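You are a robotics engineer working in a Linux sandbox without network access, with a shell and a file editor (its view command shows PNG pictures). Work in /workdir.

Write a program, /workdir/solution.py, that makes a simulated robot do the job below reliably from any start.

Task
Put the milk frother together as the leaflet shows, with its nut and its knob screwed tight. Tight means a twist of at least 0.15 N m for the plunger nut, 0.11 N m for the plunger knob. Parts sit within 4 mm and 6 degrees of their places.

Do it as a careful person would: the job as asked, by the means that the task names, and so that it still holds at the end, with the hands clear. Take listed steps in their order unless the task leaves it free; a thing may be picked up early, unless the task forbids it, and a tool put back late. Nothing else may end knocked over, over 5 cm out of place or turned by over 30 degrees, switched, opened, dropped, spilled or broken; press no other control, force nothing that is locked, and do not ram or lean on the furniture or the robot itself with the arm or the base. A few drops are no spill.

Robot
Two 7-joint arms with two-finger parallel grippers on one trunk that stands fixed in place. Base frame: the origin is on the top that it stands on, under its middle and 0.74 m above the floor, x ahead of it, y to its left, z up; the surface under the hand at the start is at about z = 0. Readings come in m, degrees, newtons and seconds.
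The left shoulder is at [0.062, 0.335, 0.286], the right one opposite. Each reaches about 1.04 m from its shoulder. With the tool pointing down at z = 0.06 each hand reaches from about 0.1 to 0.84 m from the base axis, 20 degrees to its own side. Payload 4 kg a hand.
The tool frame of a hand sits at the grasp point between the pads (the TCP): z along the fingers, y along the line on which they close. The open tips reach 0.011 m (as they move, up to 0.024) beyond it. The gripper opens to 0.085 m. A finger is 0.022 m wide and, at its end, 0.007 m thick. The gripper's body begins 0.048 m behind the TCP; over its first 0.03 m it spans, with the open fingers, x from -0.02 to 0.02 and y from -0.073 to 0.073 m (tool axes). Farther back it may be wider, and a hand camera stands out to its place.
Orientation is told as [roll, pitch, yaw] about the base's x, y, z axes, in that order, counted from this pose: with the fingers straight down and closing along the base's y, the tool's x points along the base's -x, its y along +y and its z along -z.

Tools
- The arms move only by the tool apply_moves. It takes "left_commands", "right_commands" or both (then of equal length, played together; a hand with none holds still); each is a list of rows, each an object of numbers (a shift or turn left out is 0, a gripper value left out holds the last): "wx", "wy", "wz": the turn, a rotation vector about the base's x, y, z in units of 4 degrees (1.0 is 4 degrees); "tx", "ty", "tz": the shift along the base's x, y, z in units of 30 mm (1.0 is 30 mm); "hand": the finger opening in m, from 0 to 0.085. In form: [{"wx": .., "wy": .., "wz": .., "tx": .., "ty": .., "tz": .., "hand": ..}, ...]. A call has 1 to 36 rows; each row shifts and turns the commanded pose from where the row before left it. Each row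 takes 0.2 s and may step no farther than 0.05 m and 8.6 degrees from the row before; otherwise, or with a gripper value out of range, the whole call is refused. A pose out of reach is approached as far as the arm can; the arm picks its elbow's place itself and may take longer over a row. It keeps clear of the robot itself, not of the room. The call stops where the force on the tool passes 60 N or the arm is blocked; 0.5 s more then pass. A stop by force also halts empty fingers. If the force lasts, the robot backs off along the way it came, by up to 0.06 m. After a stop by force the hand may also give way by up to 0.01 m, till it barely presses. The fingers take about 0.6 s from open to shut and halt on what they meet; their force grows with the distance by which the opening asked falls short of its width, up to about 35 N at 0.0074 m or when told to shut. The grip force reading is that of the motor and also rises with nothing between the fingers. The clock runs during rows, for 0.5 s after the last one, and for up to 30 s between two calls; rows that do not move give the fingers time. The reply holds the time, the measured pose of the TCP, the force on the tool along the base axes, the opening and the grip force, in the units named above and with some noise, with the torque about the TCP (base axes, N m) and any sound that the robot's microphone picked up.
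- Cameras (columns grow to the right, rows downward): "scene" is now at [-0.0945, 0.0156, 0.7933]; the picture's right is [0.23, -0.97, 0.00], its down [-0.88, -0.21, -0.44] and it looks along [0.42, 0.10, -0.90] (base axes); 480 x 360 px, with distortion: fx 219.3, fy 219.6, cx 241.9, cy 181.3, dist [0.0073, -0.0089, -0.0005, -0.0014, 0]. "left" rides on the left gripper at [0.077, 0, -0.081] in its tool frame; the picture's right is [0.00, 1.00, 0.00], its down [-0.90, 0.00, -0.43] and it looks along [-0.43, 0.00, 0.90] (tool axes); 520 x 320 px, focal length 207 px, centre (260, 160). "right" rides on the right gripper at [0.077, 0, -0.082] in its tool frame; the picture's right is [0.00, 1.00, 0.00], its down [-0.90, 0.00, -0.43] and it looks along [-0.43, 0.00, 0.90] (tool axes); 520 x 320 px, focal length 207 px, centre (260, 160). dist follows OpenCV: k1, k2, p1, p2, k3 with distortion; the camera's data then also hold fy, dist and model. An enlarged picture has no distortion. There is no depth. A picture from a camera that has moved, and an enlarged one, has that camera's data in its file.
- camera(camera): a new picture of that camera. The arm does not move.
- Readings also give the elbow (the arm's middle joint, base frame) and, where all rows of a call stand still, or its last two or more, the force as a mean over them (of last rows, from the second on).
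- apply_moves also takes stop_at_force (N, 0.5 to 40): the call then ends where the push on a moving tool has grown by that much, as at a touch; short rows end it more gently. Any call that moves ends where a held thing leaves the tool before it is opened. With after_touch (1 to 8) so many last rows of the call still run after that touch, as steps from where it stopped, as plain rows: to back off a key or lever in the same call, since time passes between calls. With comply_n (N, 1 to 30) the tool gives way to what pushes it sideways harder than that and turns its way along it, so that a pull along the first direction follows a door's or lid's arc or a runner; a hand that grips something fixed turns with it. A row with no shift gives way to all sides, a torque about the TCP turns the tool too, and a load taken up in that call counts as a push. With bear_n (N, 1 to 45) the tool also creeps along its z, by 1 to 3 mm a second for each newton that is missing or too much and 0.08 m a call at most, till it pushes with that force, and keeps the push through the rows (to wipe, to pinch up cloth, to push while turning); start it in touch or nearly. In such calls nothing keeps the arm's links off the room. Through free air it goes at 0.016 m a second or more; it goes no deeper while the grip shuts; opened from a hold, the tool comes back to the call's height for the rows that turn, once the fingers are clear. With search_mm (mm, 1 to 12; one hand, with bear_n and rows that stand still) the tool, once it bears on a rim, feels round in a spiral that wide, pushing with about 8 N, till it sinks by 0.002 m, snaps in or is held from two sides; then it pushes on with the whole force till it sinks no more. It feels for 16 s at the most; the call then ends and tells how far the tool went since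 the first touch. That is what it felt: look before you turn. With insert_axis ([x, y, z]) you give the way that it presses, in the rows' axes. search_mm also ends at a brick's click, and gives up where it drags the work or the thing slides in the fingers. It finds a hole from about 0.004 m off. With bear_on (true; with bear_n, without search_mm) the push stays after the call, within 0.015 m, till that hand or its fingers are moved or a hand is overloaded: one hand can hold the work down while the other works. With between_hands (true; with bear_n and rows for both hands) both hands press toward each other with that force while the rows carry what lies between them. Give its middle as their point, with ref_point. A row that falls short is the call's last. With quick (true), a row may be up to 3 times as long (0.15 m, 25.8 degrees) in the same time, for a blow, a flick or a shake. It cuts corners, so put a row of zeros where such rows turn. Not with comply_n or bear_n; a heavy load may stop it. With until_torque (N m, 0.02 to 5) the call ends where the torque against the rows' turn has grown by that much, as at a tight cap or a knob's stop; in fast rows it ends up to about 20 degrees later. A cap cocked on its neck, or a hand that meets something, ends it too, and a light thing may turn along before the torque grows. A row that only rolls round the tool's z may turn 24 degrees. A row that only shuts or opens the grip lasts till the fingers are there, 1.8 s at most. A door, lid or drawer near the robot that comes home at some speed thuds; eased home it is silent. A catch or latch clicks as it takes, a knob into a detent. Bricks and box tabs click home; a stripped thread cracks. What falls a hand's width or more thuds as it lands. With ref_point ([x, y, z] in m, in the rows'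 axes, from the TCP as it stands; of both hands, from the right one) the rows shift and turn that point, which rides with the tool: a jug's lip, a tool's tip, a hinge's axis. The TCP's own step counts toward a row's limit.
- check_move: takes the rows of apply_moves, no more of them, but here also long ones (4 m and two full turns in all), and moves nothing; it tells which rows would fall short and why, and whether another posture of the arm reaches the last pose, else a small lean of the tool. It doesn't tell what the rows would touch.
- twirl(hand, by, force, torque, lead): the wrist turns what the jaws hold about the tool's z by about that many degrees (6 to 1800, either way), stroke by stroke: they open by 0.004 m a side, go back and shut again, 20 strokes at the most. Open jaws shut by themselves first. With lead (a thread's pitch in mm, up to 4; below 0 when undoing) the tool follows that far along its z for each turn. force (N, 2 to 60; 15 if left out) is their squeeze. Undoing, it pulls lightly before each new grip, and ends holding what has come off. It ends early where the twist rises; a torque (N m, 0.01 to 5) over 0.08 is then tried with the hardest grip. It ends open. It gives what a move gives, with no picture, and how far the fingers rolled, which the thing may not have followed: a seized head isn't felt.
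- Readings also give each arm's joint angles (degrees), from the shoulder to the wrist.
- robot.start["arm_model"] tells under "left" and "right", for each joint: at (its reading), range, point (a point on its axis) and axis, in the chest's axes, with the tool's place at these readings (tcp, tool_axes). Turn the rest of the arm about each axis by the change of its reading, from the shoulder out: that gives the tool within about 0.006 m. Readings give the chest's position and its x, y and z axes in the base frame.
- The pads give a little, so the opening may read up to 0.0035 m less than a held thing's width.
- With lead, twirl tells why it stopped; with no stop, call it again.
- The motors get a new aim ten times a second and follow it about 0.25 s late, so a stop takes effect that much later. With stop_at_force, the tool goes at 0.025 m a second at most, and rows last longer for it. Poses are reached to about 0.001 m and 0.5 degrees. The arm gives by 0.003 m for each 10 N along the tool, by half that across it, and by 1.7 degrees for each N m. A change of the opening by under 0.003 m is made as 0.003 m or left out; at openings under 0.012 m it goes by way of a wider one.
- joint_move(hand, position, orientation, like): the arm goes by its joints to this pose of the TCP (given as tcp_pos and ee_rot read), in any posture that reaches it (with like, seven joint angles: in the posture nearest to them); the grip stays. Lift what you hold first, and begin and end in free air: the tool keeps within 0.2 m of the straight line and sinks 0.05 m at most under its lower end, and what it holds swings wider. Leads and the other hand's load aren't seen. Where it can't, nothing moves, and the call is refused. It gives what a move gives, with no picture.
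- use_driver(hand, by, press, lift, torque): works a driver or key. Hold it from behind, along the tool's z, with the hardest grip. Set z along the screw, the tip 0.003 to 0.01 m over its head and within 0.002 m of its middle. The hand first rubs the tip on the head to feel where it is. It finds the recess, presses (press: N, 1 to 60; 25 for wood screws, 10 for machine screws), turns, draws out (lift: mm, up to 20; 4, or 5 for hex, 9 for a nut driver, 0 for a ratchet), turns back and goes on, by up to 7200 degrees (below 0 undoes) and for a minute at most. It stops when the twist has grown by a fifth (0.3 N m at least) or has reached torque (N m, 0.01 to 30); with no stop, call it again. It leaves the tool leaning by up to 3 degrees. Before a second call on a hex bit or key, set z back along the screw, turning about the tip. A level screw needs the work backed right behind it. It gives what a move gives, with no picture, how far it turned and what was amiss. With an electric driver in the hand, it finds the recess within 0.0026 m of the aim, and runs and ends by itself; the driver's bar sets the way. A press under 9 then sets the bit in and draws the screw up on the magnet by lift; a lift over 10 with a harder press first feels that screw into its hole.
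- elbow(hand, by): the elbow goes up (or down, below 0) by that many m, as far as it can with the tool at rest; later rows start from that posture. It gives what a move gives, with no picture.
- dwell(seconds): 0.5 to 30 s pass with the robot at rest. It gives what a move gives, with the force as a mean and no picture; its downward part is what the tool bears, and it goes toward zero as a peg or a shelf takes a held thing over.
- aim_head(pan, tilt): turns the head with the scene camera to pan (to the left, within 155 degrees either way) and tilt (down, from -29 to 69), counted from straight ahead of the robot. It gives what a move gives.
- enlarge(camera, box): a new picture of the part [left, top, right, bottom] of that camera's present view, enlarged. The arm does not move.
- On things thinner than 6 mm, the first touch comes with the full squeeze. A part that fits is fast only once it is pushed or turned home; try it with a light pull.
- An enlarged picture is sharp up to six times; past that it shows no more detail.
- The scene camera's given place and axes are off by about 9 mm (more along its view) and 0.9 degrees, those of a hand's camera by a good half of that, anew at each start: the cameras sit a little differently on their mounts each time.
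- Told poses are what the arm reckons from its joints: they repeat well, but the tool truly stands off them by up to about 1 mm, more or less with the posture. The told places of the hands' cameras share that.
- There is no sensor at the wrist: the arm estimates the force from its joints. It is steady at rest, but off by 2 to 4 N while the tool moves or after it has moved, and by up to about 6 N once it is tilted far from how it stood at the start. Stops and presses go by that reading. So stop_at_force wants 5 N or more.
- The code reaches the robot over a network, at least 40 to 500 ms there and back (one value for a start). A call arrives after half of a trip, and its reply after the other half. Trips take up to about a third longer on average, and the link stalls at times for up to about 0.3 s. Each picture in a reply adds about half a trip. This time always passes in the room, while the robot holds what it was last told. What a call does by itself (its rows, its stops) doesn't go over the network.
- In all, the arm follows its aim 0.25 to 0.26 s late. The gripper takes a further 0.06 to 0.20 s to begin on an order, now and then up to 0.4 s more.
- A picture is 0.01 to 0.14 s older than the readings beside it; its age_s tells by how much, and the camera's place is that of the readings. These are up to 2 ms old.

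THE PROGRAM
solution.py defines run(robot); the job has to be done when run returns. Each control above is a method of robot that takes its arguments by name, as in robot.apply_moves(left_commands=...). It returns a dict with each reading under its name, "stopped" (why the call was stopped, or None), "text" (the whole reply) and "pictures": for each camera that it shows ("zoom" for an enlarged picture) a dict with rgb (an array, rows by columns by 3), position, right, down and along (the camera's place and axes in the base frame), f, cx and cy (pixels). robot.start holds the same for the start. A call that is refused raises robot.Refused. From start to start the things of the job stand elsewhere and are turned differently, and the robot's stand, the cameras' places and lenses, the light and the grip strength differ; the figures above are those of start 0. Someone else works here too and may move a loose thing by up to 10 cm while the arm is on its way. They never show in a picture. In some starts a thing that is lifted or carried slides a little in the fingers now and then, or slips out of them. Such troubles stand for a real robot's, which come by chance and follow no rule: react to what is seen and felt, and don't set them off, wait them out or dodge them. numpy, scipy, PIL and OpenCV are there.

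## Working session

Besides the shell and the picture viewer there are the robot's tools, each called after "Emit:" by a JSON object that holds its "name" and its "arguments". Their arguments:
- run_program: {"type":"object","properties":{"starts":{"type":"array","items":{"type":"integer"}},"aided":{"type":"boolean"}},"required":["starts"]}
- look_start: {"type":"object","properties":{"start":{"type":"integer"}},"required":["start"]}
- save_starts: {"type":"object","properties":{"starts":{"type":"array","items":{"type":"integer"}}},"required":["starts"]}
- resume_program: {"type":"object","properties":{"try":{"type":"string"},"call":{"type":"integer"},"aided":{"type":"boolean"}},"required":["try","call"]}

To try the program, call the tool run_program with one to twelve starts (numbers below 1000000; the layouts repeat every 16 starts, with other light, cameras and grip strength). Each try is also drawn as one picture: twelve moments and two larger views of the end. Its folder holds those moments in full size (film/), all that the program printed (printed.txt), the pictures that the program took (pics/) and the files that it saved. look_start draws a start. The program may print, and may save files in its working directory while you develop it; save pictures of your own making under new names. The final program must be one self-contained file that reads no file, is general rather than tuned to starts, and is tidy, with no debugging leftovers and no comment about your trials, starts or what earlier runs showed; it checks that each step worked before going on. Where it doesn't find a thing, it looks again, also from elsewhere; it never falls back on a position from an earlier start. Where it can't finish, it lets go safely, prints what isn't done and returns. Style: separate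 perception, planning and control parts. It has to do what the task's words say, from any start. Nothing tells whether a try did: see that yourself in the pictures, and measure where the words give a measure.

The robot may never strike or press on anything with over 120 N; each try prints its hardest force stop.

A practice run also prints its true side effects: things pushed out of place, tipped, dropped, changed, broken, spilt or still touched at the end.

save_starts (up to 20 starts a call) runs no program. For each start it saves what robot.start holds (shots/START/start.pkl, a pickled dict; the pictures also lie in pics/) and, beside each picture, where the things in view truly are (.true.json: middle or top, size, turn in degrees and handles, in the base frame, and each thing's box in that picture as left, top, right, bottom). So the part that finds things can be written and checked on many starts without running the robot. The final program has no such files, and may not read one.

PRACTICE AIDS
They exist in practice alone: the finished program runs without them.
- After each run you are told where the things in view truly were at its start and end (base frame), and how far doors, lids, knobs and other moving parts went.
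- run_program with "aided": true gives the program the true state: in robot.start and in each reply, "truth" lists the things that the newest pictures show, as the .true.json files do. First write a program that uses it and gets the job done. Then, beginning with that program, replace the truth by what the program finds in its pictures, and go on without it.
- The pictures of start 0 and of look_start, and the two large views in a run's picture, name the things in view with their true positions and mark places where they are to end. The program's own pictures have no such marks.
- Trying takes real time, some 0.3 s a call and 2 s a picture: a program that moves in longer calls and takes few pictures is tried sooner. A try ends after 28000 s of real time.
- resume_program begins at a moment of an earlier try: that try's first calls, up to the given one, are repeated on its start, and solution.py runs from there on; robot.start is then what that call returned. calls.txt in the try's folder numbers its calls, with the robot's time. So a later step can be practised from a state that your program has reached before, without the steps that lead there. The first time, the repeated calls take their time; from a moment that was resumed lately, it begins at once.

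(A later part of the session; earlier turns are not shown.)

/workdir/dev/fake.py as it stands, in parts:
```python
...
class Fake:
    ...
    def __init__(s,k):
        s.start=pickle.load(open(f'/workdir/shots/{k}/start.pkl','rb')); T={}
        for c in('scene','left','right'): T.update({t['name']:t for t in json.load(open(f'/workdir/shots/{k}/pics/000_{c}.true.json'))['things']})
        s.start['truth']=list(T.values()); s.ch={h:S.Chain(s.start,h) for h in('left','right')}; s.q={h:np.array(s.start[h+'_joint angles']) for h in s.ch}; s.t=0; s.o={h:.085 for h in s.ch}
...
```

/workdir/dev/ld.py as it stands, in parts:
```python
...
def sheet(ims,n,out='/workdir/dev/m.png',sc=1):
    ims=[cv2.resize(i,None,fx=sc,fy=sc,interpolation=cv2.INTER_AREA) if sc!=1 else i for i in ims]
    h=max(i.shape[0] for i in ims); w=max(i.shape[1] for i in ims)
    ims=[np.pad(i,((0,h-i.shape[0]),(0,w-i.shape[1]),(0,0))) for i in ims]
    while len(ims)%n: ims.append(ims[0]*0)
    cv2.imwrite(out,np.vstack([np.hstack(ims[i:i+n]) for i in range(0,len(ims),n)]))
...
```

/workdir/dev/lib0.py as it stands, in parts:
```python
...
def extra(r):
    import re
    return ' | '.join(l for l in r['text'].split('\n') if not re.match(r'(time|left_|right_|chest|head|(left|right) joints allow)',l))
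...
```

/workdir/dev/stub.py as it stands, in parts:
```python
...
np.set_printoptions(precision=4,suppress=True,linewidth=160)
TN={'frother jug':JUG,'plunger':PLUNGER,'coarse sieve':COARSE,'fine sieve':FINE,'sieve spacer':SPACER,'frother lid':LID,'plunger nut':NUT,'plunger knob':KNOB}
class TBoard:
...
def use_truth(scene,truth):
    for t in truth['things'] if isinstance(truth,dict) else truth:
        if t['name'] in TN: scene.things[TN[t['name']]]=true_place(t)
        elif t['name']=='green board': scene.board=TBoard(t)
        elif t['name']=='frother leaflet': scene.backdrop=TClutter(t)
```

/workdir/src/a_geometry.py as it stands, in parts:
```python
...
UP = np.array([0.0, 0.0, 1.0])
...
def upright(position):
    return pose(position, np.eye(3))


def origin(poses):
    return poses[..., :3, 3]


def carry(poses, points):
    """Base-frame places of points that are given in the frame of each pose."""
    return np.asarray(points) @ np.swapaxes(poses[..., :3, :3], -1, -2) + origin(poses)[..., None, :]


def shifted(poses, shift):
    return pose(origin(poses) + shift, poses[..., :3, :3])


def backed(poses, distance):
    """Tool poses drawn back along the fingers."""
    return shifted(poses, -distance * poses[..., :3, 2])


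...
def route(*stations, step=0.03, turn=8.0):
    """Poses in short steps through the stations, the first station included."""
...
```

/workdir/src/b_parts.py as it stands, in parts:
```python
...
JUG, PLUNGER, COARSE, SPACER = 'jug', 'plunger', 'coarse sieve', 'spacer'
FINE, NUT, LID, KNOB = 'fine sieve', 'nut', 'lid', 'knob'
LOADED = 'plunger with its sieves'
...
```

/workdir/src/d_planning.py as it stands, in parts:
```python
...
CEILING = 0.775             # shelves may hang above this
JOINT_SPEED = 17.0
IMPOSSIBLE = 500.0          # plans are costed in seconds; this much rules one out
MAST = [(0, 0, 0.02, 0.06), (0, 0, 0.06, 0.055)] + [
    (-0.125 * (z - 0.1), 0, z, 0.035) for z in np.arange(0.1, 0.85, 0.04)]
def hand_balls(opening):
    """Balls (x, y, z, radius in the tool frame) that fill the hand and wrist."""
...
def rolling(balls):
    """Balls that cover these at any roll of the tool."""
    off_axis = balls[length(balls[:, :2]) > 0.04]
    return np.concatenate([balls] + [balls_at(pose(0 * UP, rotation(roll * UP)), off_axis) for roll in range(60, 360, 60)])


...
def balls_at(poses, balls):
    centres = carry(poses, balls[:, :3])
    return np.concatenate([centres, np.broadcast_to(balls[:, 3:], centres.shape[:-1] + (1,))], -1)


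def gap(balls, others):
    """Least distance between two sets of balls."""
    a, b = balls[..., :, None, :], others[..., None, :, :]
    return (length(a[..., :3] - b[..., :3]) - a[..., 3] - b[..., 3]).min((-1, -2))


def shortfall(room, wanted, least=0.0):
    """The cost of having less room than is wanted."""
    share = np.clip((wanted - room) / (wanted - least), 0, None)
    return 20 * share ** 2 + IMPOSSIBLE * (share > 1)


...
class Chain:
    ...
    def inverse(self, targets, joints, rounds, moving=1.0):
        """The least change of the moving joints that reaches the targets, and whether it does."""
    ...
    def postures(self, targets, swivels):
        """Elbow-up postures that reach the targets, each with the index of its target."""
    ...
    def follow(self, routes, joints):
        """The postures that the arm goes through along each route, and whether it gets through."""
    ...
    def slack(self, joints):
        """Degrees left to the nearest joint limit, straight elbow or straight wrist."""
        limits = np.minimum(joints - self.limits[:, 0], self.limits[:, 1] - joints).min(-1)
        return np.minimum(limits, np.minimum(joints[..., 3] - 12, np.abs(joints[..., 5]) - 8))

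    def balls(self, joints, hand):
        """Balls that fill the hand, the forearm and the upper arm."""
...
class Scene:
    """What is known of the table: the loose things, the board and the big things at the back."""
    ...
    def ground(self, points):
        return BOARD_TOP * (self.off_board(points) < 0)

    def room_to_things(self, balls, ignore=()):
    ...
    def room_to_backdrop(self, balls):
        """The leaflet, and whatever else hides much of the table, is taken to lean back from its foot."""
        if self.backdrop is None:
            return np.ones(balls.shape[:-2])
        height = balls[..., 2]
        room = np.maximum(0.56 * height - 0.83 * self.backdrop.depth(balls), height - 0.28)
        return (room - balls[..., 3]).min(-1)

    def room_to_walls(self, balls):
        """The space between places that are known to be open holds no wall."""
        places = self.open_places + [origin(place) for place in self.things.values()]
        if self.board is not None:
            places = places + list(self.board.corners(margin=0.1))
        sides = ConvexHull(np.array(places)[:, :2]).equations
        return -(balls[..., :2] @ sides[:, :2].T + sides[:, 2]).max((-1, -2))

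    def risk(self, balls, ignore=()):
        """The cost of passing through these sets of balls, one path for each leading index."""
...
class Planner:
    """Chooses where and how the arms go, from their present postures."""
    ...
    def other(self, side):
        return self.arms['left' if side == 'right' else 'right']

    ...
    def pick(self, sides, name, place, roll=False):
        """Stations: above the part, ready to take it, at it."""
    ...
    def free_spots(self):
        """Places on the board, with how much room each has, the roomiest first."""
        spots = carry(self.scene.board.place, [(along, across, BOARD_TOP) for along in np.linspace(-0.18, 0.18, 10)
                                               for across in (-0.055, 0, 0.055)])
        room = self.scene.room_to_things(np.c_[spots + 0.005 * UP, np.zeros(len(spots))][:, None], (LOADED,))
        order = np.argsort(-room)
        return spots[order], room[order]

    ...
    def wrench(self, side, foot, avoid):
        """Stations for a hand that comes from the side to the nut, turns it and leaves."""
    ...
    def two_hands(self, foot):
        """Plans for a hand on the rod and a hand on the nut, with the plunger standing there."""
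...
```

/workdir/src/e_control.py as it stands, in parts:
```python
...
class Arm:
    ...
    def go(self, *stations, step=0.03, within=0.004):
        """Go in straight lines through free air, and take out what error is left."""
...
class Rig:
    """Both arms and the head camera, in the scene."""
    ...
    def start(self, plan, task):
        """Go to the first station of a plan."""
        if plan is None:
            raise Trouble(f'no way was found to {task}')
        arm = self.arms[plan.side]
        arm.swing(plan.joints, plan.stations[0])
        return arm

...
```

```bash
cd /workdir && cat > dev/dbg_plan.py <<'EOF'
def dbg_cheapest(self, sides, stations, costs, hand, ignore=(), swivels=(0,), extra=None):
    stations = np.stack(np.broadcast_arrays(*stations)).reshape(len(stations), -1, 4, 4)
    routes = route(*stations); balls = balls_at(routes, hand); sc=self.scene
    def terms(b):
        bulk = b[..., b.reshape(-1, *b.shape[-2:])[0, :, 3] > 0.01, :]
        return dict(things=sc.room_to_things(b, ignore).min(-1), floor=(bulk[..., 2] - bulk[..., 3] - sc.ground(bulk[..., :3])).min((-1, -2)),
          ceil=CEILING - (bulk[..., 2] + bulk[..., 3]).max((-1, -2)), back=sc.room_to_backdrop(bulk).min(-1), mast=gap(b, np.array(MAST)).min(-1), walls=sc.room_to_walls(b).min(-1))
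    costs = np.ravel(costs) + sc.risk(balls, ignore)
    for side in sides:
        chain, joints, column = self.arms[side].chain, self.arms[side].joints, self.other(side).chain.column
        rough = (costs + shortfall(gap(balls, chain.column).min(-1), 0.06, 0.025) + shortfall(gap(balls, column).min(-1), 0.09, 0.04))
        short = np.argsort(rough)[:min(150, np.sum(rough < IMPOSSIBLE))]
        print(side,'routes',len(routes),'short',len(short))
        if not len(short):
            T=terms(balls); i=np.argmin(rough); print('   ',{k:round(float(v[i]),3) for k,v in T.items()},gap(balls, chain.column).min(-1)[i],gap(balls, column).min(-1)[i]); continue
        starts, index = chain.postures(routes[short, 0], swivels)
        print('   postures',len(index))
        if not len(index): continue
        index = short[index]
        paths, through = chain.follow(routes[index], starts)
        transfers = joints + np.linspace(0, 1, 10)[1:, None] * (starts - joints)[:, None]
        swept = chain.balls(np.concatenate([transfers, paths], 1), hand)
        parts=dict(rough=rough[index],risk=sc.risk(swept, ignore),thr=IMPOSSIBLE * ~through,tr=shortfall(sc.room_to_things(swept[:, :9]).min(-1), 0.025, 0.005),col=shortfall(gap(swept, column).min(-1), 0.07, 0.04),slack=shortfall(chain.slack(paths).min(-1), 14, 2),time=np.abs(starts - joints).max(-1) / JOINT_SPEED + np.abs(starts[:, 2]) / 30,extra=(0*rough[index] if extra is None else extra(swept)))
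        tot=sum(parts.values()); T=terms(swept)
        for i in np.argsort(tot)[:3]:
            print('   ',round(tot[i]),{k:round(float(v[i])) for k,v in parts.items()},{k:round(float(v[i]),3) for k,v in T.items()},starts[i].round())
EOF
cat > /tmp/w1.py <<'EOF'
exec(open('/workdir/dev/ld.py').read()); exec(open('/workdir/dev/dbg_plan.py').read())
sys.path.insert(0,'/workdir/dev'); import fake
k=sys.argv[1]
F=fake.Fake(k); rig=Rig(F); sc=rig.scene; P=rig.planner; use_truth(sc,F.start['truth'])
for a in rig.arms.values(): a.go(shifted(a.pose,(.38-origin(a.pose)[2])*UP))
for n in (COARSE,SPACER,FINE,NUT,PLUNGER): sc.things.pop(n,None)
spots,room=P.free_spots()
print({n:origin(p).round(3) for n,p in sc.things.items()})
Planner.cheapest=dbg_cheapest
for spot in spots[:12:3]:
    print('spot',spot.round(3))
    for side in rig.arms:
        print('top'); top=P.pick([side],LOADED,upright(spot),roll=True)
        print('wrench'); w=P.wrench(side,spot,np.array([[5,5,5,0.]]))
EOF
python /tmp/w1.py 4
```

```text
{'jug': array([0.316, 0.148, 0.011]), 'lid': array([0.275, 0.032, 0.01 ]), 'knob': array([ 0.137, -0.082,  0.   ])}
spot [0.403 0.314 0.01 ]
top
left routes 24 short 24
   postures 23
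    2 {'rough': 0, 'risk': 0, 'thr': 0, 'tr': 0, 'col': 0, 'slack': 0, 'time': 2, 'extra': 0} {'things': 0.119, 'floor': 0.136, 'ceil': 0.015, 'back': 0.266, 'mast': 0.259, 'walls': -0.026} [   2.    6.    0.  100.   -0.   74. -152.]
    2 {'rough': 0, 'risk': 0, 'thr': 0, 'tr': 0, 'col': 0, 'slack': 0, 'time': 2, 'extra': 0} {'things': 0.121, 'floor': 0.136, 'ceil': 0.015, 'back': 0.262, 'mast': 0.259, 'walls': -0.027} [   2.    6.    0.  100.   -0.   74. -137.]
    2 {'rough': 0, 'risk': 0, 'thr': 0, 'tr': 0, 'col': 0, 'slack': 0, 'time': 2, 'extra': 0} {'things': 0.124, 'floor': 0.136, 'ceil': 0.015, 'back': 0.262, 'mast': 0.259, 'walls': -0.028} [   2.    6.    0.  100.   -0.   74. -122.]
wrench
left routes 36 short 3
   postures 0
top
right routes 24 short 24
   postures 0
wrench
right routes 36 short 3
   postures 0
spot [0.375 0.286 0.01 ]
top
left routes 24 short 24
   postures 24
    2 {'rough': 0, 'risk': 0, 'thr': 0, 'tr': 0, 'col': 0, 'slack': 0, 'time': 2, 'extra': 0} {'things': 0.088, 'floor': 0.136, 'ceil': 0.014, 'back': 0.258, 'mast': 0.258, 'walls': -0.023} [   8.    2.    0.  104.   -0.   74. -143.]
    2 {'rough': 0, 'risk': 0, 'thr': 0, 'tr': 0, 'col': 0, 'slack': 0, 'time': 2, 'extra': 0} {'things': 0.088, 'floor': 0.136, 'ceil': 0.014, 'back': 0.262, 'mast': 0.258, 'walls': -0.022} [   8.    2.    0.  104.   -0.   74. -158.]
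    2 {'rough': 0, 'risk': 0, 'thr': 0, 'tr': 0, 'col': 0, 'slack': 0, 'time': 2, 'extra': 0} {'things': 0.092, 'floor': 0.136, 'ceil': 0.014, 'back': 0.264, 'mast': 0.258, 'walls': -0.025} [   8.    2.    0.  104.   -0.   74. -113.]
wrench
left routes 36 short 4
   postures 8
    28 {'rough': 10, 'risk': 10, 'thr': 0, 'tr': 0, 'col': 0, 'slack': 0, 'time': 7, 'extra': 0} {'things': 0.083, 'floor': 0.03, 'ceil': 0.047, 'back': 0.178, 'mast': 0.265, 'walls': -0.072} [-34.  42.   0.  86. -31. 102. -28.]
    36 {'rough': 10, 'risk': 10, 'thr': 0, 'tr': 0, 'col': 0, 'slack': 7, 'time': 9, 'extra': 0} {'things': 0.083, 'floor': 0.03, 'ceil': 0.048, 'back': 0.178, 'mast': 0.264, 'walls': -0.072} [-19.  44.  25.  87. -38. 110. -17.]
    544 {'rough': 10, 'risk': 526, 'thr': 0, 'tr': 0, 'col': 0, 'slack': 0, 'time': 7, 'extra': 0} {'things': 0.083, 'floor': 0.03, 'ceil': 0.048, 'back': 0.178, 'mast': 0.266, 'walls': -0.091} [-48.  45. -25.  85. -21.  96. -41.]
top
right routes 24 short 24
   postures 0
wrench
right routes 36 short 4
   postures 0
spot [0.149 0.06  0.01 ]
top
left routes 24 short 24
   postures 23
    4 {'rough': 0, 'risk': 0, 'thr': 0, 'tr': 0, 'col': 0, 'slack': 0, 'time': 4, 'extra': 0} {'things': 0.122, 'floor': 0.136, 'ceil': 0.013, 'back': 0.231, 'mast': 0.042, 'walls': -0.004} [  72.   -2.    0.  108.   -0.   74. -147.]
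    4 {'rough': 0, 'risk': 0, 'thr': 0, 'tr': 0, 'col': 0, 'slack': 0, 'time': 4, 'extra': 0} {'things': 0.12, 'floor': 0.136, 'ceil': 0.013, 'back': 0.232, 'mast': 0.049, 'walls': -0.005} [  72.   -2.    0.  108.   -0.   74. -132.]
    4 {'rough': 0, 'risk': 0, 'thr': 0, 'tr': 0, 'col': 0, 'slack': 0, 'time': 4, 'extra': 0} {'things': 0.121, 'floor': 0.136, 'ceil': 0.013, 'back': 0.237, 'mast': 0.053, 'walls': -0.005} [  72.   -2.    0.  108.   -0.   74. -117.]
wrench
left routes 36 short 2
   postures 3
    61 {'rough': 19, 'risk': 17, 'thr': 0, 'tr': 0, 'col': 0, 'slack': 18, 'time': 8, 'extra': 0} {'things': 0.008, 'floor': 0.02, 'ceil': 0.053, 'back': 0.027, 'mast': 0.042, 'walls': -0.074} [ 27.  61. -50.  66.   4. 114. -47.]
    63 {'rough': 19, 'risk': 17, 'thr': 0, 'tr': 0, 'col': 0, 'slack': 20, 'time': 8, 'extra': 0} {'things': 0.008, 'floor': 0.02, 'ceil': 0.051, 'back': 0.027, 'mast': 0.042, 'walls': -0.074} [ 37.  54. -25.  66.  -8. 115. -32.]
    1979 {'rough': 19, 'risk': 1243, 'thr': 0, 'tr': 0, 'col': 0, 'slack': 699, 'time': 18, 'extra': 0} {'things': 0.008, 'floor': 0.02, 'ceil': 0.051, 'back': 0.027, 'mast': 0.042, 'walls': -0.313} [  37.   54.  -25.   66.  172. -115.  148.]
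top
right routes 24 short 24
   postures 23
    2 {'rough': 0, 'risk': 0, 'thr': 0, 'tr': 0, 'col': 0, 'slack': 0, 'time': 2, 'extra': 0} {'things': 0.122, 'floor': 0.136, 'ceil': 0.024, 'back': 0.216, 'mast': 0.042, 'walls': 0.024} [ 77.  13.   0.  91.  -0.  76. 118.]
    2 {'rough': 0, 'risk': 0, 'thr': 0, 'tr': 0, 'col': 0, 'slack': 0, 'time': 2, 'extra': 0} {'things': 0.126, 'floor': 0.136, 'ceil': 0.024, 'back': 0.216, 'mast': 0.043, 'walls': 0.023} [ 77.  13.   0.  91.  -0.  76. 133.]
    2 {'rough': 0, 'risk': 0, 'thr': 0, 'tr': 0, 'col': 0, 'slack': 0, 'time': 2, 'extra': 0} {'things': 0.121, 'floor': 0.136, 'ceil': 0.024, 'back': 0.216, 'mast': 0.053, 'walls': 0.023} [ 77.  13.   0.  91.  -0.  76. 148.]
wrench
right routes 36 short 2
   postures 20
    630 {'rough': 17, 'risk': 21, 'thr': 0, 'tr': 0, 'col': 0, 'slack': 582, 'time': 10, 'extra': 0} {'things': 0.008, 'floor': 0.02, 'ceil': 0.042, 'back': 0.027, 'mast': 0.042, 'walls': -0.079} [ 27.  34.   0. 102. -46.  86. -35.]
    631 {'rough': 17, 'risk': 17, 'thr': 0, 'tr': 0, 'col': 0, 'slack': 587, 'time': 10, 'extra': 0} {'things': 0.008, 'floor': 0.02, 'ceil': 0.043, 'back': 0.027, 'mast': 0.042, 'walls': -0.074} [ 44.  36.  25. 103. -53.  96. -27.]
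    635 {'rough': 17, 'risk': 17, 'thr': 0, 'tr': 0, 'col': 0, 'slack': 590, 'time': 11, 'extra': 0} {'things': 0.008, 'floor': 0.02, 'ceil': 0.045, 'back': 0.027, 'mast': 0.042, 'walls': -0.074} [ 59.  42.  50. 104. -59. 109. -18.]
spot [0.177 0.088 0.01 ]
top
left routes 24 short 24
   postures 23
    3 {'rough': 0, 'risk': 0, 'thr': 0, 'tr': 0, 'col': 0, 'slack': 0, 'time': 3, 'extra': 0} {'things': 0.089, 'floor': 0.136, 'ceil': 0.013, 'back': 0.238, 'mast': 0.078, 'walls': -0.005} [  64.   -5.    0.  110.   -0.   74. -154.]
    3 {'rough': 0, 'risk': 0, 'thr': 0, 'tr': 0, 'col': 0, 'slack': 0, 'time': 3, 'extra': 0} {'things': 0.091, 'floor': 0.136, 'ceil': 0.013, 'back': 0.234, 'mast': 0.079, 'walls': -0.006} [  64.   -5.    0.  110.   -0.   74. -139.]
    3 {'rough': 0, 'risk': 0, 'thr': 0, 'tr': 0, 'col': 0, 'slack': 0, 'time': 3, 'extra': 0} {'things': 0.094, 'floor': 0.136, 'ceil': 0.013, 'back': 0.234, 'mast': 0.088, 'walls': -0.006} [  64.   -5.    0.  110.   -0.   74. -124.]
wrench
left routes 36 short 4
   postures 0
top
right routes 24 short 24
   postures 23
    2 {'rough': 0, 'risk': 0, 'thr': 0, 'tr': 0, 'col': 0, 'slack': 0, 'time': 2, 'extra': 0} {'things': 0.1, 'floor': 0.136, 'ceil': 0.033, 'back': 0.214, 'mast': 0.079, 'walls': 0.022} [ 74.  18.   0.  85.  -0.  78. 121.]
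    2 {'rough': 0, 'risk': 0, 'thr': 0, 'tr': 0, 'col': 0, 'slack': 0, 'time': 2, 'extra': 0} {'things': 0.1, 'floor': 0.136, 'ceil': 0.033, 'back': 0.214, 'mast': 0.078, 'walls': 0.021} [ 74.  18.   0.  85.  -0.  78. 136.]
    2 {'rough': 0, 'risk': 0, 'thr': 0, 'tr': 0, 'col': 0, 'slack': 0, 'time': 2, 'extra': 0} {'things': 0.097, 'floor': 0.136, 'ceil': 0.033, 'back': 0.214, 'mast': 0.085, 'walls': 0.021} [ 74.  18.   0.  85.  -0.  78. 151.]
wrench
right routes 36 short 4
   postures 40
    648 {'rough': 10, 'risk': 9, 'thr': 0, 'tr': 0, 'col': 0, 'slack': 618, 'time': 11, 'extra': 0} {'things': 0.014, 'floor': 0.02, 'ceil': 0.041, 'back': 0.051, 'mast': 0.044, 'walls': -0.068} [ 56.  28.  50. 129. -69.  89. -23.]
    659 {'rough': 35, 'risk': 35, 'thr': 0, 'tr': 0, 'col': 0, 'slack': 578, 'time': 10, 'extra': 0} {'things': 0.0, 'floor': 0.02, 'ceil': 0.042, 'back': 0.022, 'mast': 0.057, 'walls': -0.084} [ 25.  33.   0. 106. -51.  81. -37.]
    663 {'rough': 35, 'risk': 35, 'thr': 0, 'tr': 0, 'col': 0, 'slack': 582, 'time': 10, 'extra': 0} {'things': 0.0, 'floor': 0.02, 'ceil': 0.042, 'back': 0.022, 'mast': 0.057, 'walls': -0.084} [ 42.  34.  25. 107. -58.  91. -30.]
```

```bash
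cd /workdir && cat > /tmp/v1.py <<'EOF'
exec(open('/workdir/dev/ld.py').read())
ims=[]
for k in range(16):
    im=cv2.imread(f'/workdir/shots/{k}/pics/000_scene.png'); cv2.putText(im,str(k),(5,25),0,.9,(0,255,255),2); ims.append(im)
sheet(ims,4,sc=0.85)
for k in range(16):
    s=pickle.load(open(f'/workdir/shots/{k}/start.pkl','rb'))
    import json
    T={}
    for c in('scene','left','right'): T.update({t['name']:t for t in json.load(open(f'/workdir/shots/{k}/pics/000_{c}.true.json'))['things']})
    print(k,T['green board']['centre'],T['green board']['yaw'],'jug',T['frother jug']['centre'],T['frother jug']['yaw'],'leaf',T.get('frother leaflet',{}).get('centre'),[n for n in T if n not in TN])
EOF
python /tmp/v1.py
```

```text
0 [0.315, 0.219, 0.005] -135.0 jug [0.329, 0.206, 0.063] -135.0 leaf [0.523, 0.076, 0.133] ['frother leaflet', 'green board']
1 [0.218, 0.028, 0.005] -90.0 jug [0.237, 0.028, 0.063] -90.0 leaf [0.502, 0.059, 0.133] ['frother leaflet', 'green board']
2 [0.315, 0.148, 0.005] -135.0 jug [0.304, 0.152, 0.063] -150.0 leaf [0.511, -0.008, 0.133] ['frother leaflet', 'green board']
3 [0.304, 0.153, 0.005] -132.0 jug [0.308, 0.12, 0.063] 43.0 leaf [0.509, 0.004, 0.133] ['frother leaflet', 'green board']
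4 [0.315, 0.148, 0.005] -135.0 jug [0.329, 0.135, 0.063] -135.0 leaf [0.514, -0.048, 0.133] ['frother leaflet', 'green board']
5 [0.315, 0.148, 0.005] -135.0 jug [0.329, 0.135, 0.063] -135.0 leaf [0.507, -0.033, 0.133] ['frother leaflet', 'green board']
6 [0.268, 0.178, 0.005] -90.0 jug [0.271, 0.176, 0.063] -77.0 leaf [0.515, 0.189, 0.133] ['frother leaflet', 'green board']
7 [0.218, 0.028, 0.005] -90.0 jug [0.223, 0.015, 0.063] -70.0 leaf [0.486, 0.051, 0.133] ['frother leaflet', 'green board']
8 [0.315, 0.148, 0.005] -135.0 jug [0.329, 0.135, 0.063] -135.0 leaf [0.502, -0.015, 0.133] ['frother leaflet', 'green board']
9 [0.315, 0.148, 0.005] -135.0 jug [0.324, 0.115, 0.063] -133.0 leaf [0.505, -0.006, 0.133] ['frother leaflet', 'green board']
10 [0.315, 0.219, 0.005] -135.0 jug [0.303, 0.175, 0.063] 85.0 leaf [0.536, 0.042, 0.133] ['frother leaflet', 'green board']
11 [0.268, 0.228, 0.005] -90.0 jug [0.259, 0.206, 0.063] 23.0 leaf [0.533, 0.264, 0.133] ['frother leaflet', 'green board']
12 [0.315, 0.148, 0.005] -135.0 jug [0.336, 0.129, 0.063] -135.0 leaf [0.513, 0.003, 0.133] ['frother leaflet', 'green board']
13 [0.268, 0.178, 0.005] -90.0 jug [0.287, 0.178, 0.063] -90.0 leaf [0.532, 0.197, 0.133] ['frother leaflet', 'green board']
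14 [0.284, 0.153, 0.005] -126.0 jug [0.32, 0.142, 0.063] 169.0 leaf [0.515, -0.016, 0.133] ['frother leaflet', 'green board']
15 [0.315, 0.148, 0.005] -135.0 jug [0.329, 0.135, 0.063] -135.0 leaf [0.498, -0.013, 0.133] ['frother leaflet', 'green board']
```

View /workdir/dev/m.png

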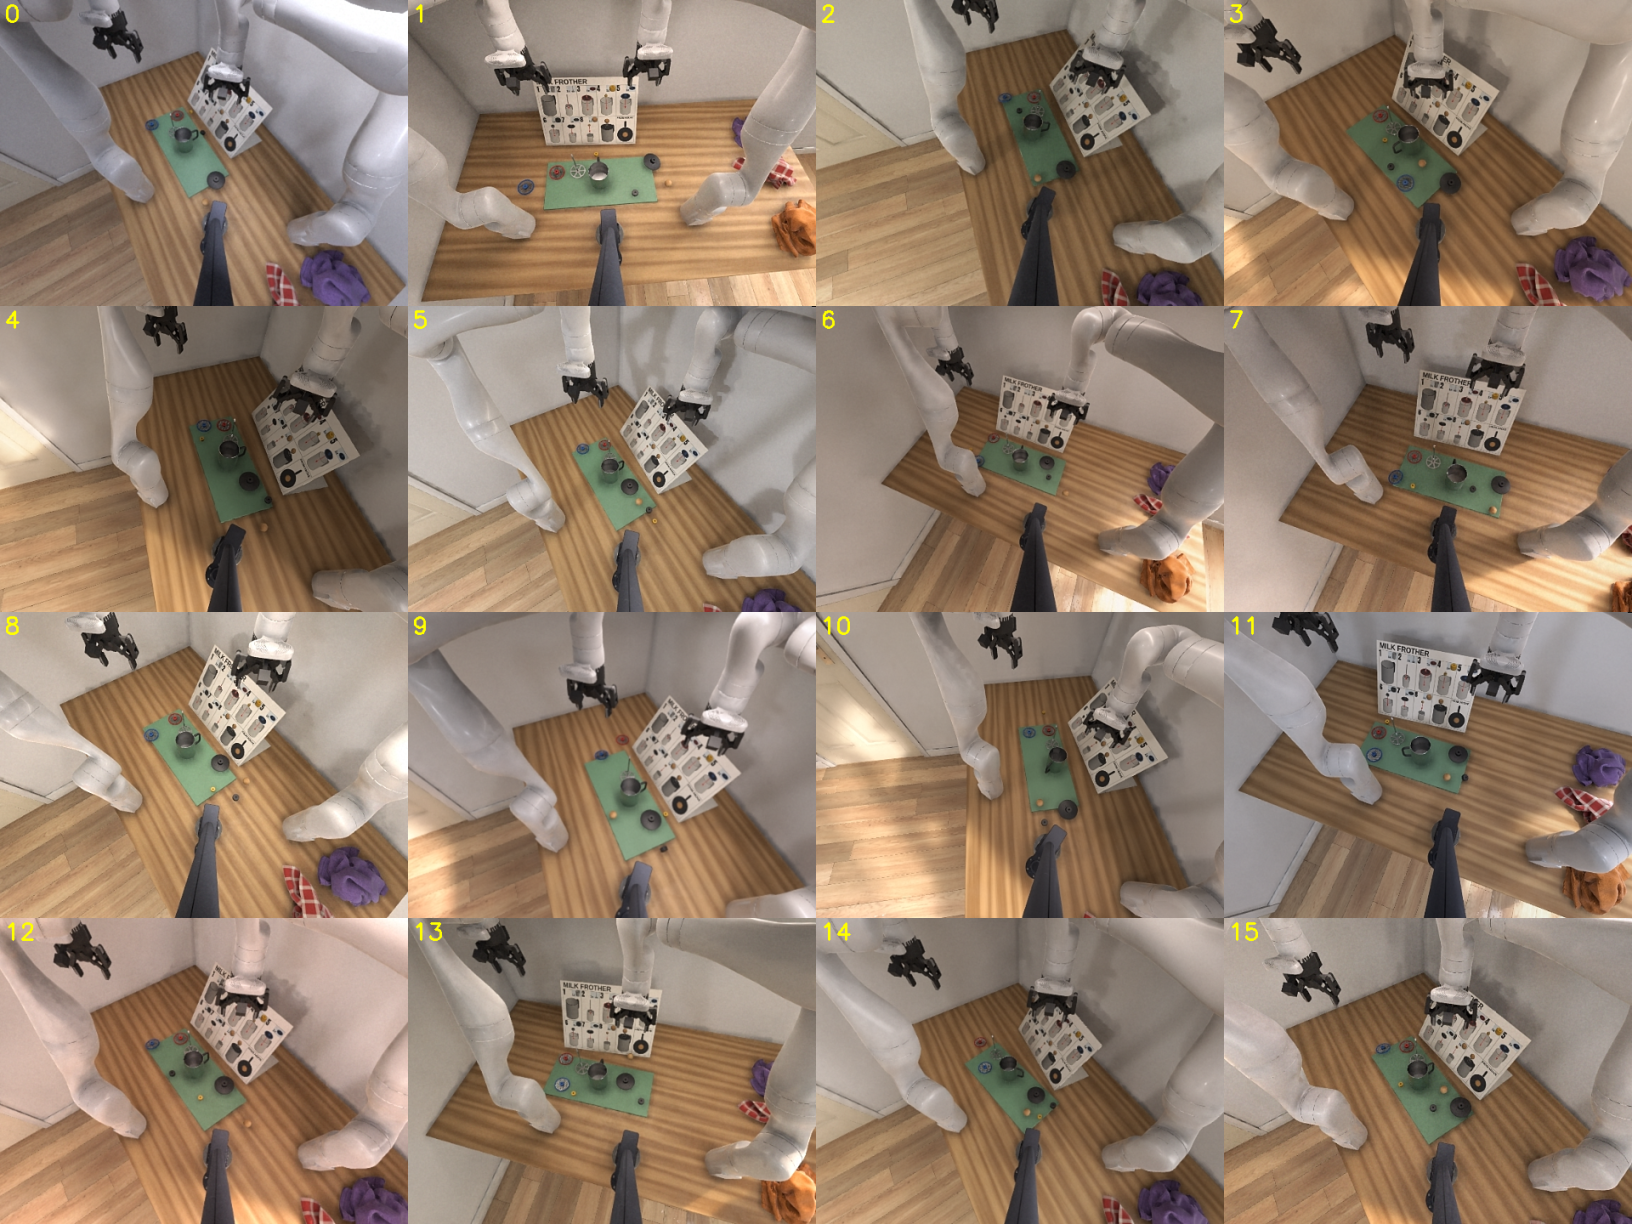

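```bash
cd /workdir && cat > /tmp/w2.py <<'EOF'
exec(open('/workdir/dev/ld.py').read()); exec(open('/workdir/dev/dbg_plan.py').read())
sys.path.insert(0,'/workdir/dev'); import fake
def walls(self,balls):
    l=(balls[...,:3]-origin(self.board.place))@self.board.place[:3,:2]
    return (np.minimum(l[...,0]+.58,.42-l[...,1])-balls[...,3]).min(-1)-.09
Scene.room_to_walls=walls
for k in sys.argv[1:]:
    F=fake.Fake(k); rig=Rig(F); sc=rig.scene; P=rig.planner; use_truth(sc,F.start['truth'])
    for a in rig.arms.values(): a.go(shifted(a.pose,(.38-origin(a.pose)[2])*UP))
    for n in (COARSE,SPACER,FINE,NUT,PLUNGER): sc.things.pop(n,None)
    spots,room=P.free_spots()
    B=sc.board.place; loc=lambda p:((p-origin(B))@B[:3,:2]).round(2)
    print('==',k,{n:loc(origin(p)) for n,p in sc.things.items()})
    t=time.time()
    for spot,r in zip(spots,room):
        if r<.045: break
        p=P.two_hands(spot)
        print('  ',loc(spot),round(r,2),p and (p[0].side,round(p[0].cost),round(p[1].cost),p[1].joints.round(),'wrist at',loc(origin(backed(p[1].stations[0],.31))),loc(origin(backed(p[1].stations[4],.31)))))
    print(time.time()-t)
EOF
python /tmp/w2.py 4 0 1 6 11
```

```text
== 4 {'jug': array([-0.,  0.]), 'lid': array([0.11, 0.05]), 'knob': array([0.29, 0.04])}
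   [-0.18 -0.05] 0.15 None
   [-0.18  0.06] 0.15 None
   [-0.18  0.  ] 0.14 None
   [-0.14 -0.06] 0.11 None
   [-0.14  0.06] 0.11 None
   [-0.14  0.  ] 0.1 None
   [ 0.18 -0.06] 0.09 None
   [-0.1  -0.06] 0.07 None
   [-0.1   0.05] 0.07 None
   [ 0.14 -0.06] 0.07 None
   [ 0.1  -0.06] 0.07 None
   [-0.1 -0. ] 0.06 None
   [ 0.18 -0.  ] 0.05 None
6.776538133621216
== 0 {'jug': array([-0.,  0.]), 'lid': array([0.22, 0.04]), 'knob': array([ 0.28, -0.05])}
   [-0.18 -0.05] 0.15 None
   [-0.18  0.06] 0.15 None
   [-0.18  0.  ] 0.14 None
   [-0.14 -0.06] 0.11 None
   [-0.14  0.06] 0.11 None
   [-0.14  0.  ] 0.1 None
   [ 0.14 -0.06] 0.08 None
   [ 0.1  -0.06] 0.08 None
   [0.1  0.06] 0.08 None
   [-0.1  -0.06] 0.07 None
   [-0.1   0.06] 0.07 None
   [0.1 0. ] 0.06 None
   [-0.1 -0. ] 0.06 None
   [ 0.18 -0.06] 0.06 None
   [0.14 0.  ] 0.05 None
6.53477144241333
== 1 {'jug': array([0., 0.]), 'lid': array([0.24, 0.07]), 'knob': array([ 0.29, -0.03])}
   [-0.18 -0.06] 0.15 None
   [-0.18  0.06] 0.15 None
   [-0.18  0.  ] 0.14 None
   [-0.14 -0.05] 0.11 None
   [ 0.14 -0.05] 0.11 None
   [-0.14  0.05] 0.11 None
   [-0.14  0.  ] 0.1 None
   [ 0.18 -0.06] 0.09 None
   [ 0.14 -0.  ] 0.08 None
   [0.1  0.06] 0.08 None
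   [ 0.1  -0.05] 0.08 None
   [-0.1  -0.06] 0.08 None
   [-0.1   0.05] 0.08 None
   [0.1 0. ] 0.06 None
   [-0.1 -0. ] 0.06 None
   [0.14 0.05] 0.06 None
   [ 0.18 -0.  ] 0.05 None
9.289032936096191
== 6 {'jug': array([ 0.01, -0.02]), 'lid': array([0.14, 0.05]), 'knob': array([ 0.27, -0.07])}
   [-0.18  0.05] 0.15 None
   [-0.18 -0.06] 0.15 None
   [-0.18 -0.  ] 0.15 None
   [-0.14  0.06] 0.11 None
   [-0.14 -0.05] 0.11 None
   [-0.14 -0.  ] 0.11 None
   [-0.1  -0.06] 0.07 None
   [-0.1   0.06] 0.07 None
   [ 0.18 -0.06] 0.07 None
   [-0.1  0. ] 0.07 None
   [ 0.1  -0.06] 0.06 None
   [ 0.14 -0.05] 0.06 None
5.100975751876831
== 11 {'jug': array([ 0.04, -0.  ]), 'lid': array([0.18, 0.06]), 'knob': array([ 0.17, -0.06])}
   [-0.18  0.05] 0.16 None
   [-0.18 -0.06] 0.15 None
   [-0.18 -0.  ] 0.15 None
   [-0.14  0.06] 0.13 None
   [-0.14 -0.05] 0.11 None
   [-0.14 -0.  ] 0.11 None
   [-0.1   0.06] 0.1 None
   [-0.1  -0.06] 0.07 None
   [-0.06  0.06] 0.07 None
   [-0.1  0. ] 0.07 None
1.4552021026611328
```

```bash
cd /workdir && cat > /tmp/w3.py <<'EOF'
exec(open('/workdir/dev/ld.py').read()); exec(open('/workdir/dev/dbg_plan.py').read())
sys.path.insert(0,'/workdir/dev'); import fake
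def walls(self,balls):
    l=(balls[...,:3]-origin(self.board.place))@self.board.place[:3,:2]
    return (np.minimum(l[...,0]+.58,.42-l[...,1])-balls[...,3]).min(-1)-.09
Scene.room_to_walls=walls
k=sys.argv[1]
F=fake.Fake(k); rig=Rig(F); sc=rig.scene; P=rig.planner; use_truth(sc,F.start['truth'])
for a in rig.arms.values(): a.go(shifted(a.pose,(.38-origin(a.pose)[2])*UP))
for n in (COARSE,SPACER,FINE,NUT,PLUNGER): sc.things.pop(n,None)
B=sc.board.place
orig=Planner.cheapest
for sp in eval(sys.argv[2]):
    spot=carry(B,[(*sp,.01)])[0]; print('spot',sp,spot.round(3))
    for side in rig.arms:
        Planner.cheapest=orig
        top=P.pick([side],LOADED,upright(spot),roll=True)
        if top is None: print('no top',side); continue
        posture, _ = P.arms[side].chain.inverse(top.stations[-1], top.joints, 10)
        avoid = P.arms[side].chain.balls(posture, rolling(hand_balls(0.02)))
        Planner.cheapest=dbg_cheapest
        P.wrench(P.other(side).side,spot,avoid)
EOF
python /tmp/w3.py 4 "[(-.1,-.055),(.12,-.055),(-.1,.055)]"; python /tmp/w3.py 1 "[(-.1,-.055),(.12,-.055),(-.1,.055),(.1,.055)]"
```

```text
spot (-0.1, -0.055) [0.347 0.258 0.01 ]
right routes 36 short 12
   postures 0
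no top right
spot (0.12, -0.055) [0.191 0.102 0.01 ]
right routes 36 short 4
   postures 33
    1246 {'rough': 5, 'risk': 5, 'thr': 0, 'tr': 0, 'col': 0, 'slack': 592, 'time': 11, 'extra': 632} {'things': 0.009, 'floor': 0.02, 'ceil': 0.041, 'back': 0.052, 'mast': 0.048, 'walls': -0.013} [ 57.  30.  50. 126. -71.  90. -25.]
    1247 {'rough': 13, 'risk': 13, 'thr': 0, 'tr': 0, 'col': 0, 'slack': 581, 'time': 10, 'extra': 629} {'things': 0.002, 'floor': 0.02, 'ceil': 0.041, 'back': 0.039, 'mast': 0.066, 'walls': -0.029} [ 23.  29.   0. 114. -57.  74. -37.]
    1257 {'rough': 5, 'risk': 16, 'thr': 0, 'tr': 0, 'col': 0, 'slack': 592, 'time': 12, 'extra': 632} {'things': 0.009, 'floor': 0.02, 'ceil': 0.041, 'back': 0.04, 'mast': 0.049, 'walls': -0.073} [ 57.  30.  50. 126. 109. -90. 155.]
left routes 36 short 4
   postures 0
spot (-0.1, 0.055) [0.425 0.18  0.01 ]
right routes 36 short 12
   postures 0
left routes 36 short 12
   postures 75
    560 {'rough': 0, 'risk': 0, 'thr': 0, 'tr': 0, 'col': 0, 'slack': 0, 'time': 7, 'extra': 553} {'things': 0.04, 'floor': 0.02, 'ceil': 0.044, 'back': 0.108, 'mast': 0.264, 'walls': 0.055} [-30.  31.   0. 109. -48.  82. -34.]
    560 {'rough': 0, 'risk': 0, 'thr': 0, 'tr': 0, 'col': 0, 'slack': 0, 'time': 7, 'extra': 553} {'things': 0.04, 'floor': 0.02, 'ceil': 0.047, 'back': 0.108, 'mast': 0.266, 'walls': 0.035} [-63.  42. -50. 107. -27.  64. -58.]
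    560 {'rough': 0, 'risk': 0, 'thr': 0, 'tr': 0, 'col': 0, 'slack': 0, 'time': 7, 'extra': 553} {'things': 0.04, 'floor': 0.02, 'ceil': 0.044, 'back': 0.108, 'mast': 0.265, 'walls': 0.047} [-48.  34. -25. 108. -40.  73. -44.]
spot (-0.1, -0.055) [0.163 0.128 0.01 ]
right routes 36 short 1
   postures 0
left routes 36 short 2
   postures 18
    1133 {'rough': 12, 'risk': 12, 'thr': 0, 'tr': 0, 'col': 0, 'slack': 522, 'time': 10, 'extra': 575} {'things': 0.003, 'floor': 0.02, 'ceil': 0.02, 'back': 0.063, 'mast': 0.132, 'walls': 0.02} [-22.  21.   0. 130. -32.  82. -18.]
    1135 {'rough': 12, 'risk': 12, 'thr': 0, 'tr': 0, 'col': 0, 'slack': 524, 'time': 11, 'extra': 575} {'things': 0.003, 'floor': 0.02, 'ceil': 0.02, 'back': 0.063, 'mast': 0.132, 'walls': 0.028} [ -2.  22.  25. 130. -34.  87. -10.]
    1137 {'rough': 12, 'risk': 12, 'thr': 0, 'tr': 0, 'col': 0, 'slack': 526, 'time': 11, 'extra': 575} {'things': 0.003, 'floor': 0.02, 'ceil': 0.021, 'back': 0.063, 'mast': 0.132, 'walls': 0.028} [ 16.  27.  50. 131. -35.  94.   0.]
spot (0.12, -0.055) [ 0.163 -0.092  0.01 ]
right routes 36 short 4
   postures 34
    626 {'rough': 7, 'risk': 7, 'thr': 0, 'tr': 0, 'col': 0, 'slack': 5, 'time': 10, 'extra': 596} {'things': 0.007, 'floor': 0.02, 'ceil': 0.04, 'back': 0.042, 'mast': 0.111, 'walls': -0.025} [ 27.  41.   0.  88. -23. 105. -21.]
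    626 {'rough': 7, 'risk': 7, 'thr': 0, 'tr': 0, 'col': 0, 'slack': 4, 'time': 11, 'extra': 596} {'things': 0.007, 'floor': 0.02, 'ceil': 0.041, 'back': 0.042, 'mast': 0.111, 'walls': -0.025} [ 12.  44. -25.  87. -15. 100. -35.]
    627 {'rough': 7, 'risk': 7, 'thr': 0, 'tr': 0, 'col': 0, 'slack': 3, 'time': 13, 'extra': 596} {'things': 0.007, 'floor': 0.02, 'ceil': 0.043, 'back': 0.042, 'mast': 0.111, 'walls': -0.025} [  0.  52. -50.  87.  -5.  97. -50.]
left routes 36 short 3
   postures 9
    1137 {'rough': 7, 'risk': 7, 'thr': 0, 'tr': 0, 'col': 0, 'slack': 534, 'time': 13, 'extra': 575} {'things': 0.007, 'floor': 0.02, 'ceil': 0.026, 'back': 0.042, 'mast': 0.111, 'walls': -0.041} [ 32.  57. -25.  59. -23. 105. -52.]
    1144 {'rough': 7, 'risk': 7, 'thr': 0, 'tr': 0, 'col': 0, 'slack': 539, 'time': 15, 'extra': 575} {'things': 0.007, 'floor': 0.02, 'ceil': 0.027, 'back': 0.039, 'mast': 0.111, 'walls': -0.036} [ 23.  63. -50.  59.  -7. 101. -64.]
    1197 {'rough': 7, 'risk': 8, 'thr': 0, 'tr': 0, 'col': 0, 'slack': 538, 'time': 12, 'extra': 633} {'things': 0.007, 'floor': 0.02, 'ceil': 0.025, 'back': 0.042, 'mast': 0.111, 'walls': -0.048} [ 42.  54.   0.  60. -38. 111. -41.]
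spot (-0.1, 0.055) [0.273 0.128 0.01 ]
right routes 36 short 5
   postures 0
left routes 36 short 6
   postures 46
    611 {'rough': 5, 'risk': 5, 'thr': 0, 'tr': 0, 'col': 0, 'slack': 0, 'time': 11, 'extra': 590} {'things': 0.044, 'floor': 0.02, 'ceil': 0.021, 'back': 0.008, 'mast': 0.217, 'walls': -0.034} [ -4.  27.  25. 120. -43.  91. -16.]
    613 {'rough': 2, 'risk': 2, 'thr': 0, 'tr': 0, 'col': 0, 'slack': 9, 'time': 11, 'extra': 590} {'things': 0.046, 'floor': 0.02, 'ceil': 0.02, 'back': 0.017, 'mast': 0.214, 'walls': -0.021} [-29.  22.   0. 128. -42.  79. -23.]
    614 {'rough': 2, 'risk': 2, 'thr': 0, 'tr': 0, 'col': 0, 'slack': 10, 'time': 11, 'extra': 590} {'things': 0.046, 'floor': 0.02, 'ceil': 0.02, 'back': 0.017, 'mast': 0.214, 'walls': -0.015} [-10.  23.  25. 129. -44.  86. -16.]
spot (0.1, 0.055) [ 0.273 -0.072  0.01 ]
right routes 36 short 0
    {'things': -0.007, 'floor': 0.02, 'ceil': 0.323, 'back': 0.044, 'mast': 0.173, 'walls': -0.006} 0.06252400838346239 0.37433429343771424
left routes 36 short 0
    {'things': -0.007, 'floor': 0.02, 'ceil': 0.323, 'back': 0.025, 'mast': 0.187, 'walls': -0.05} 0.37842187060936955 0.11073112800725143
```

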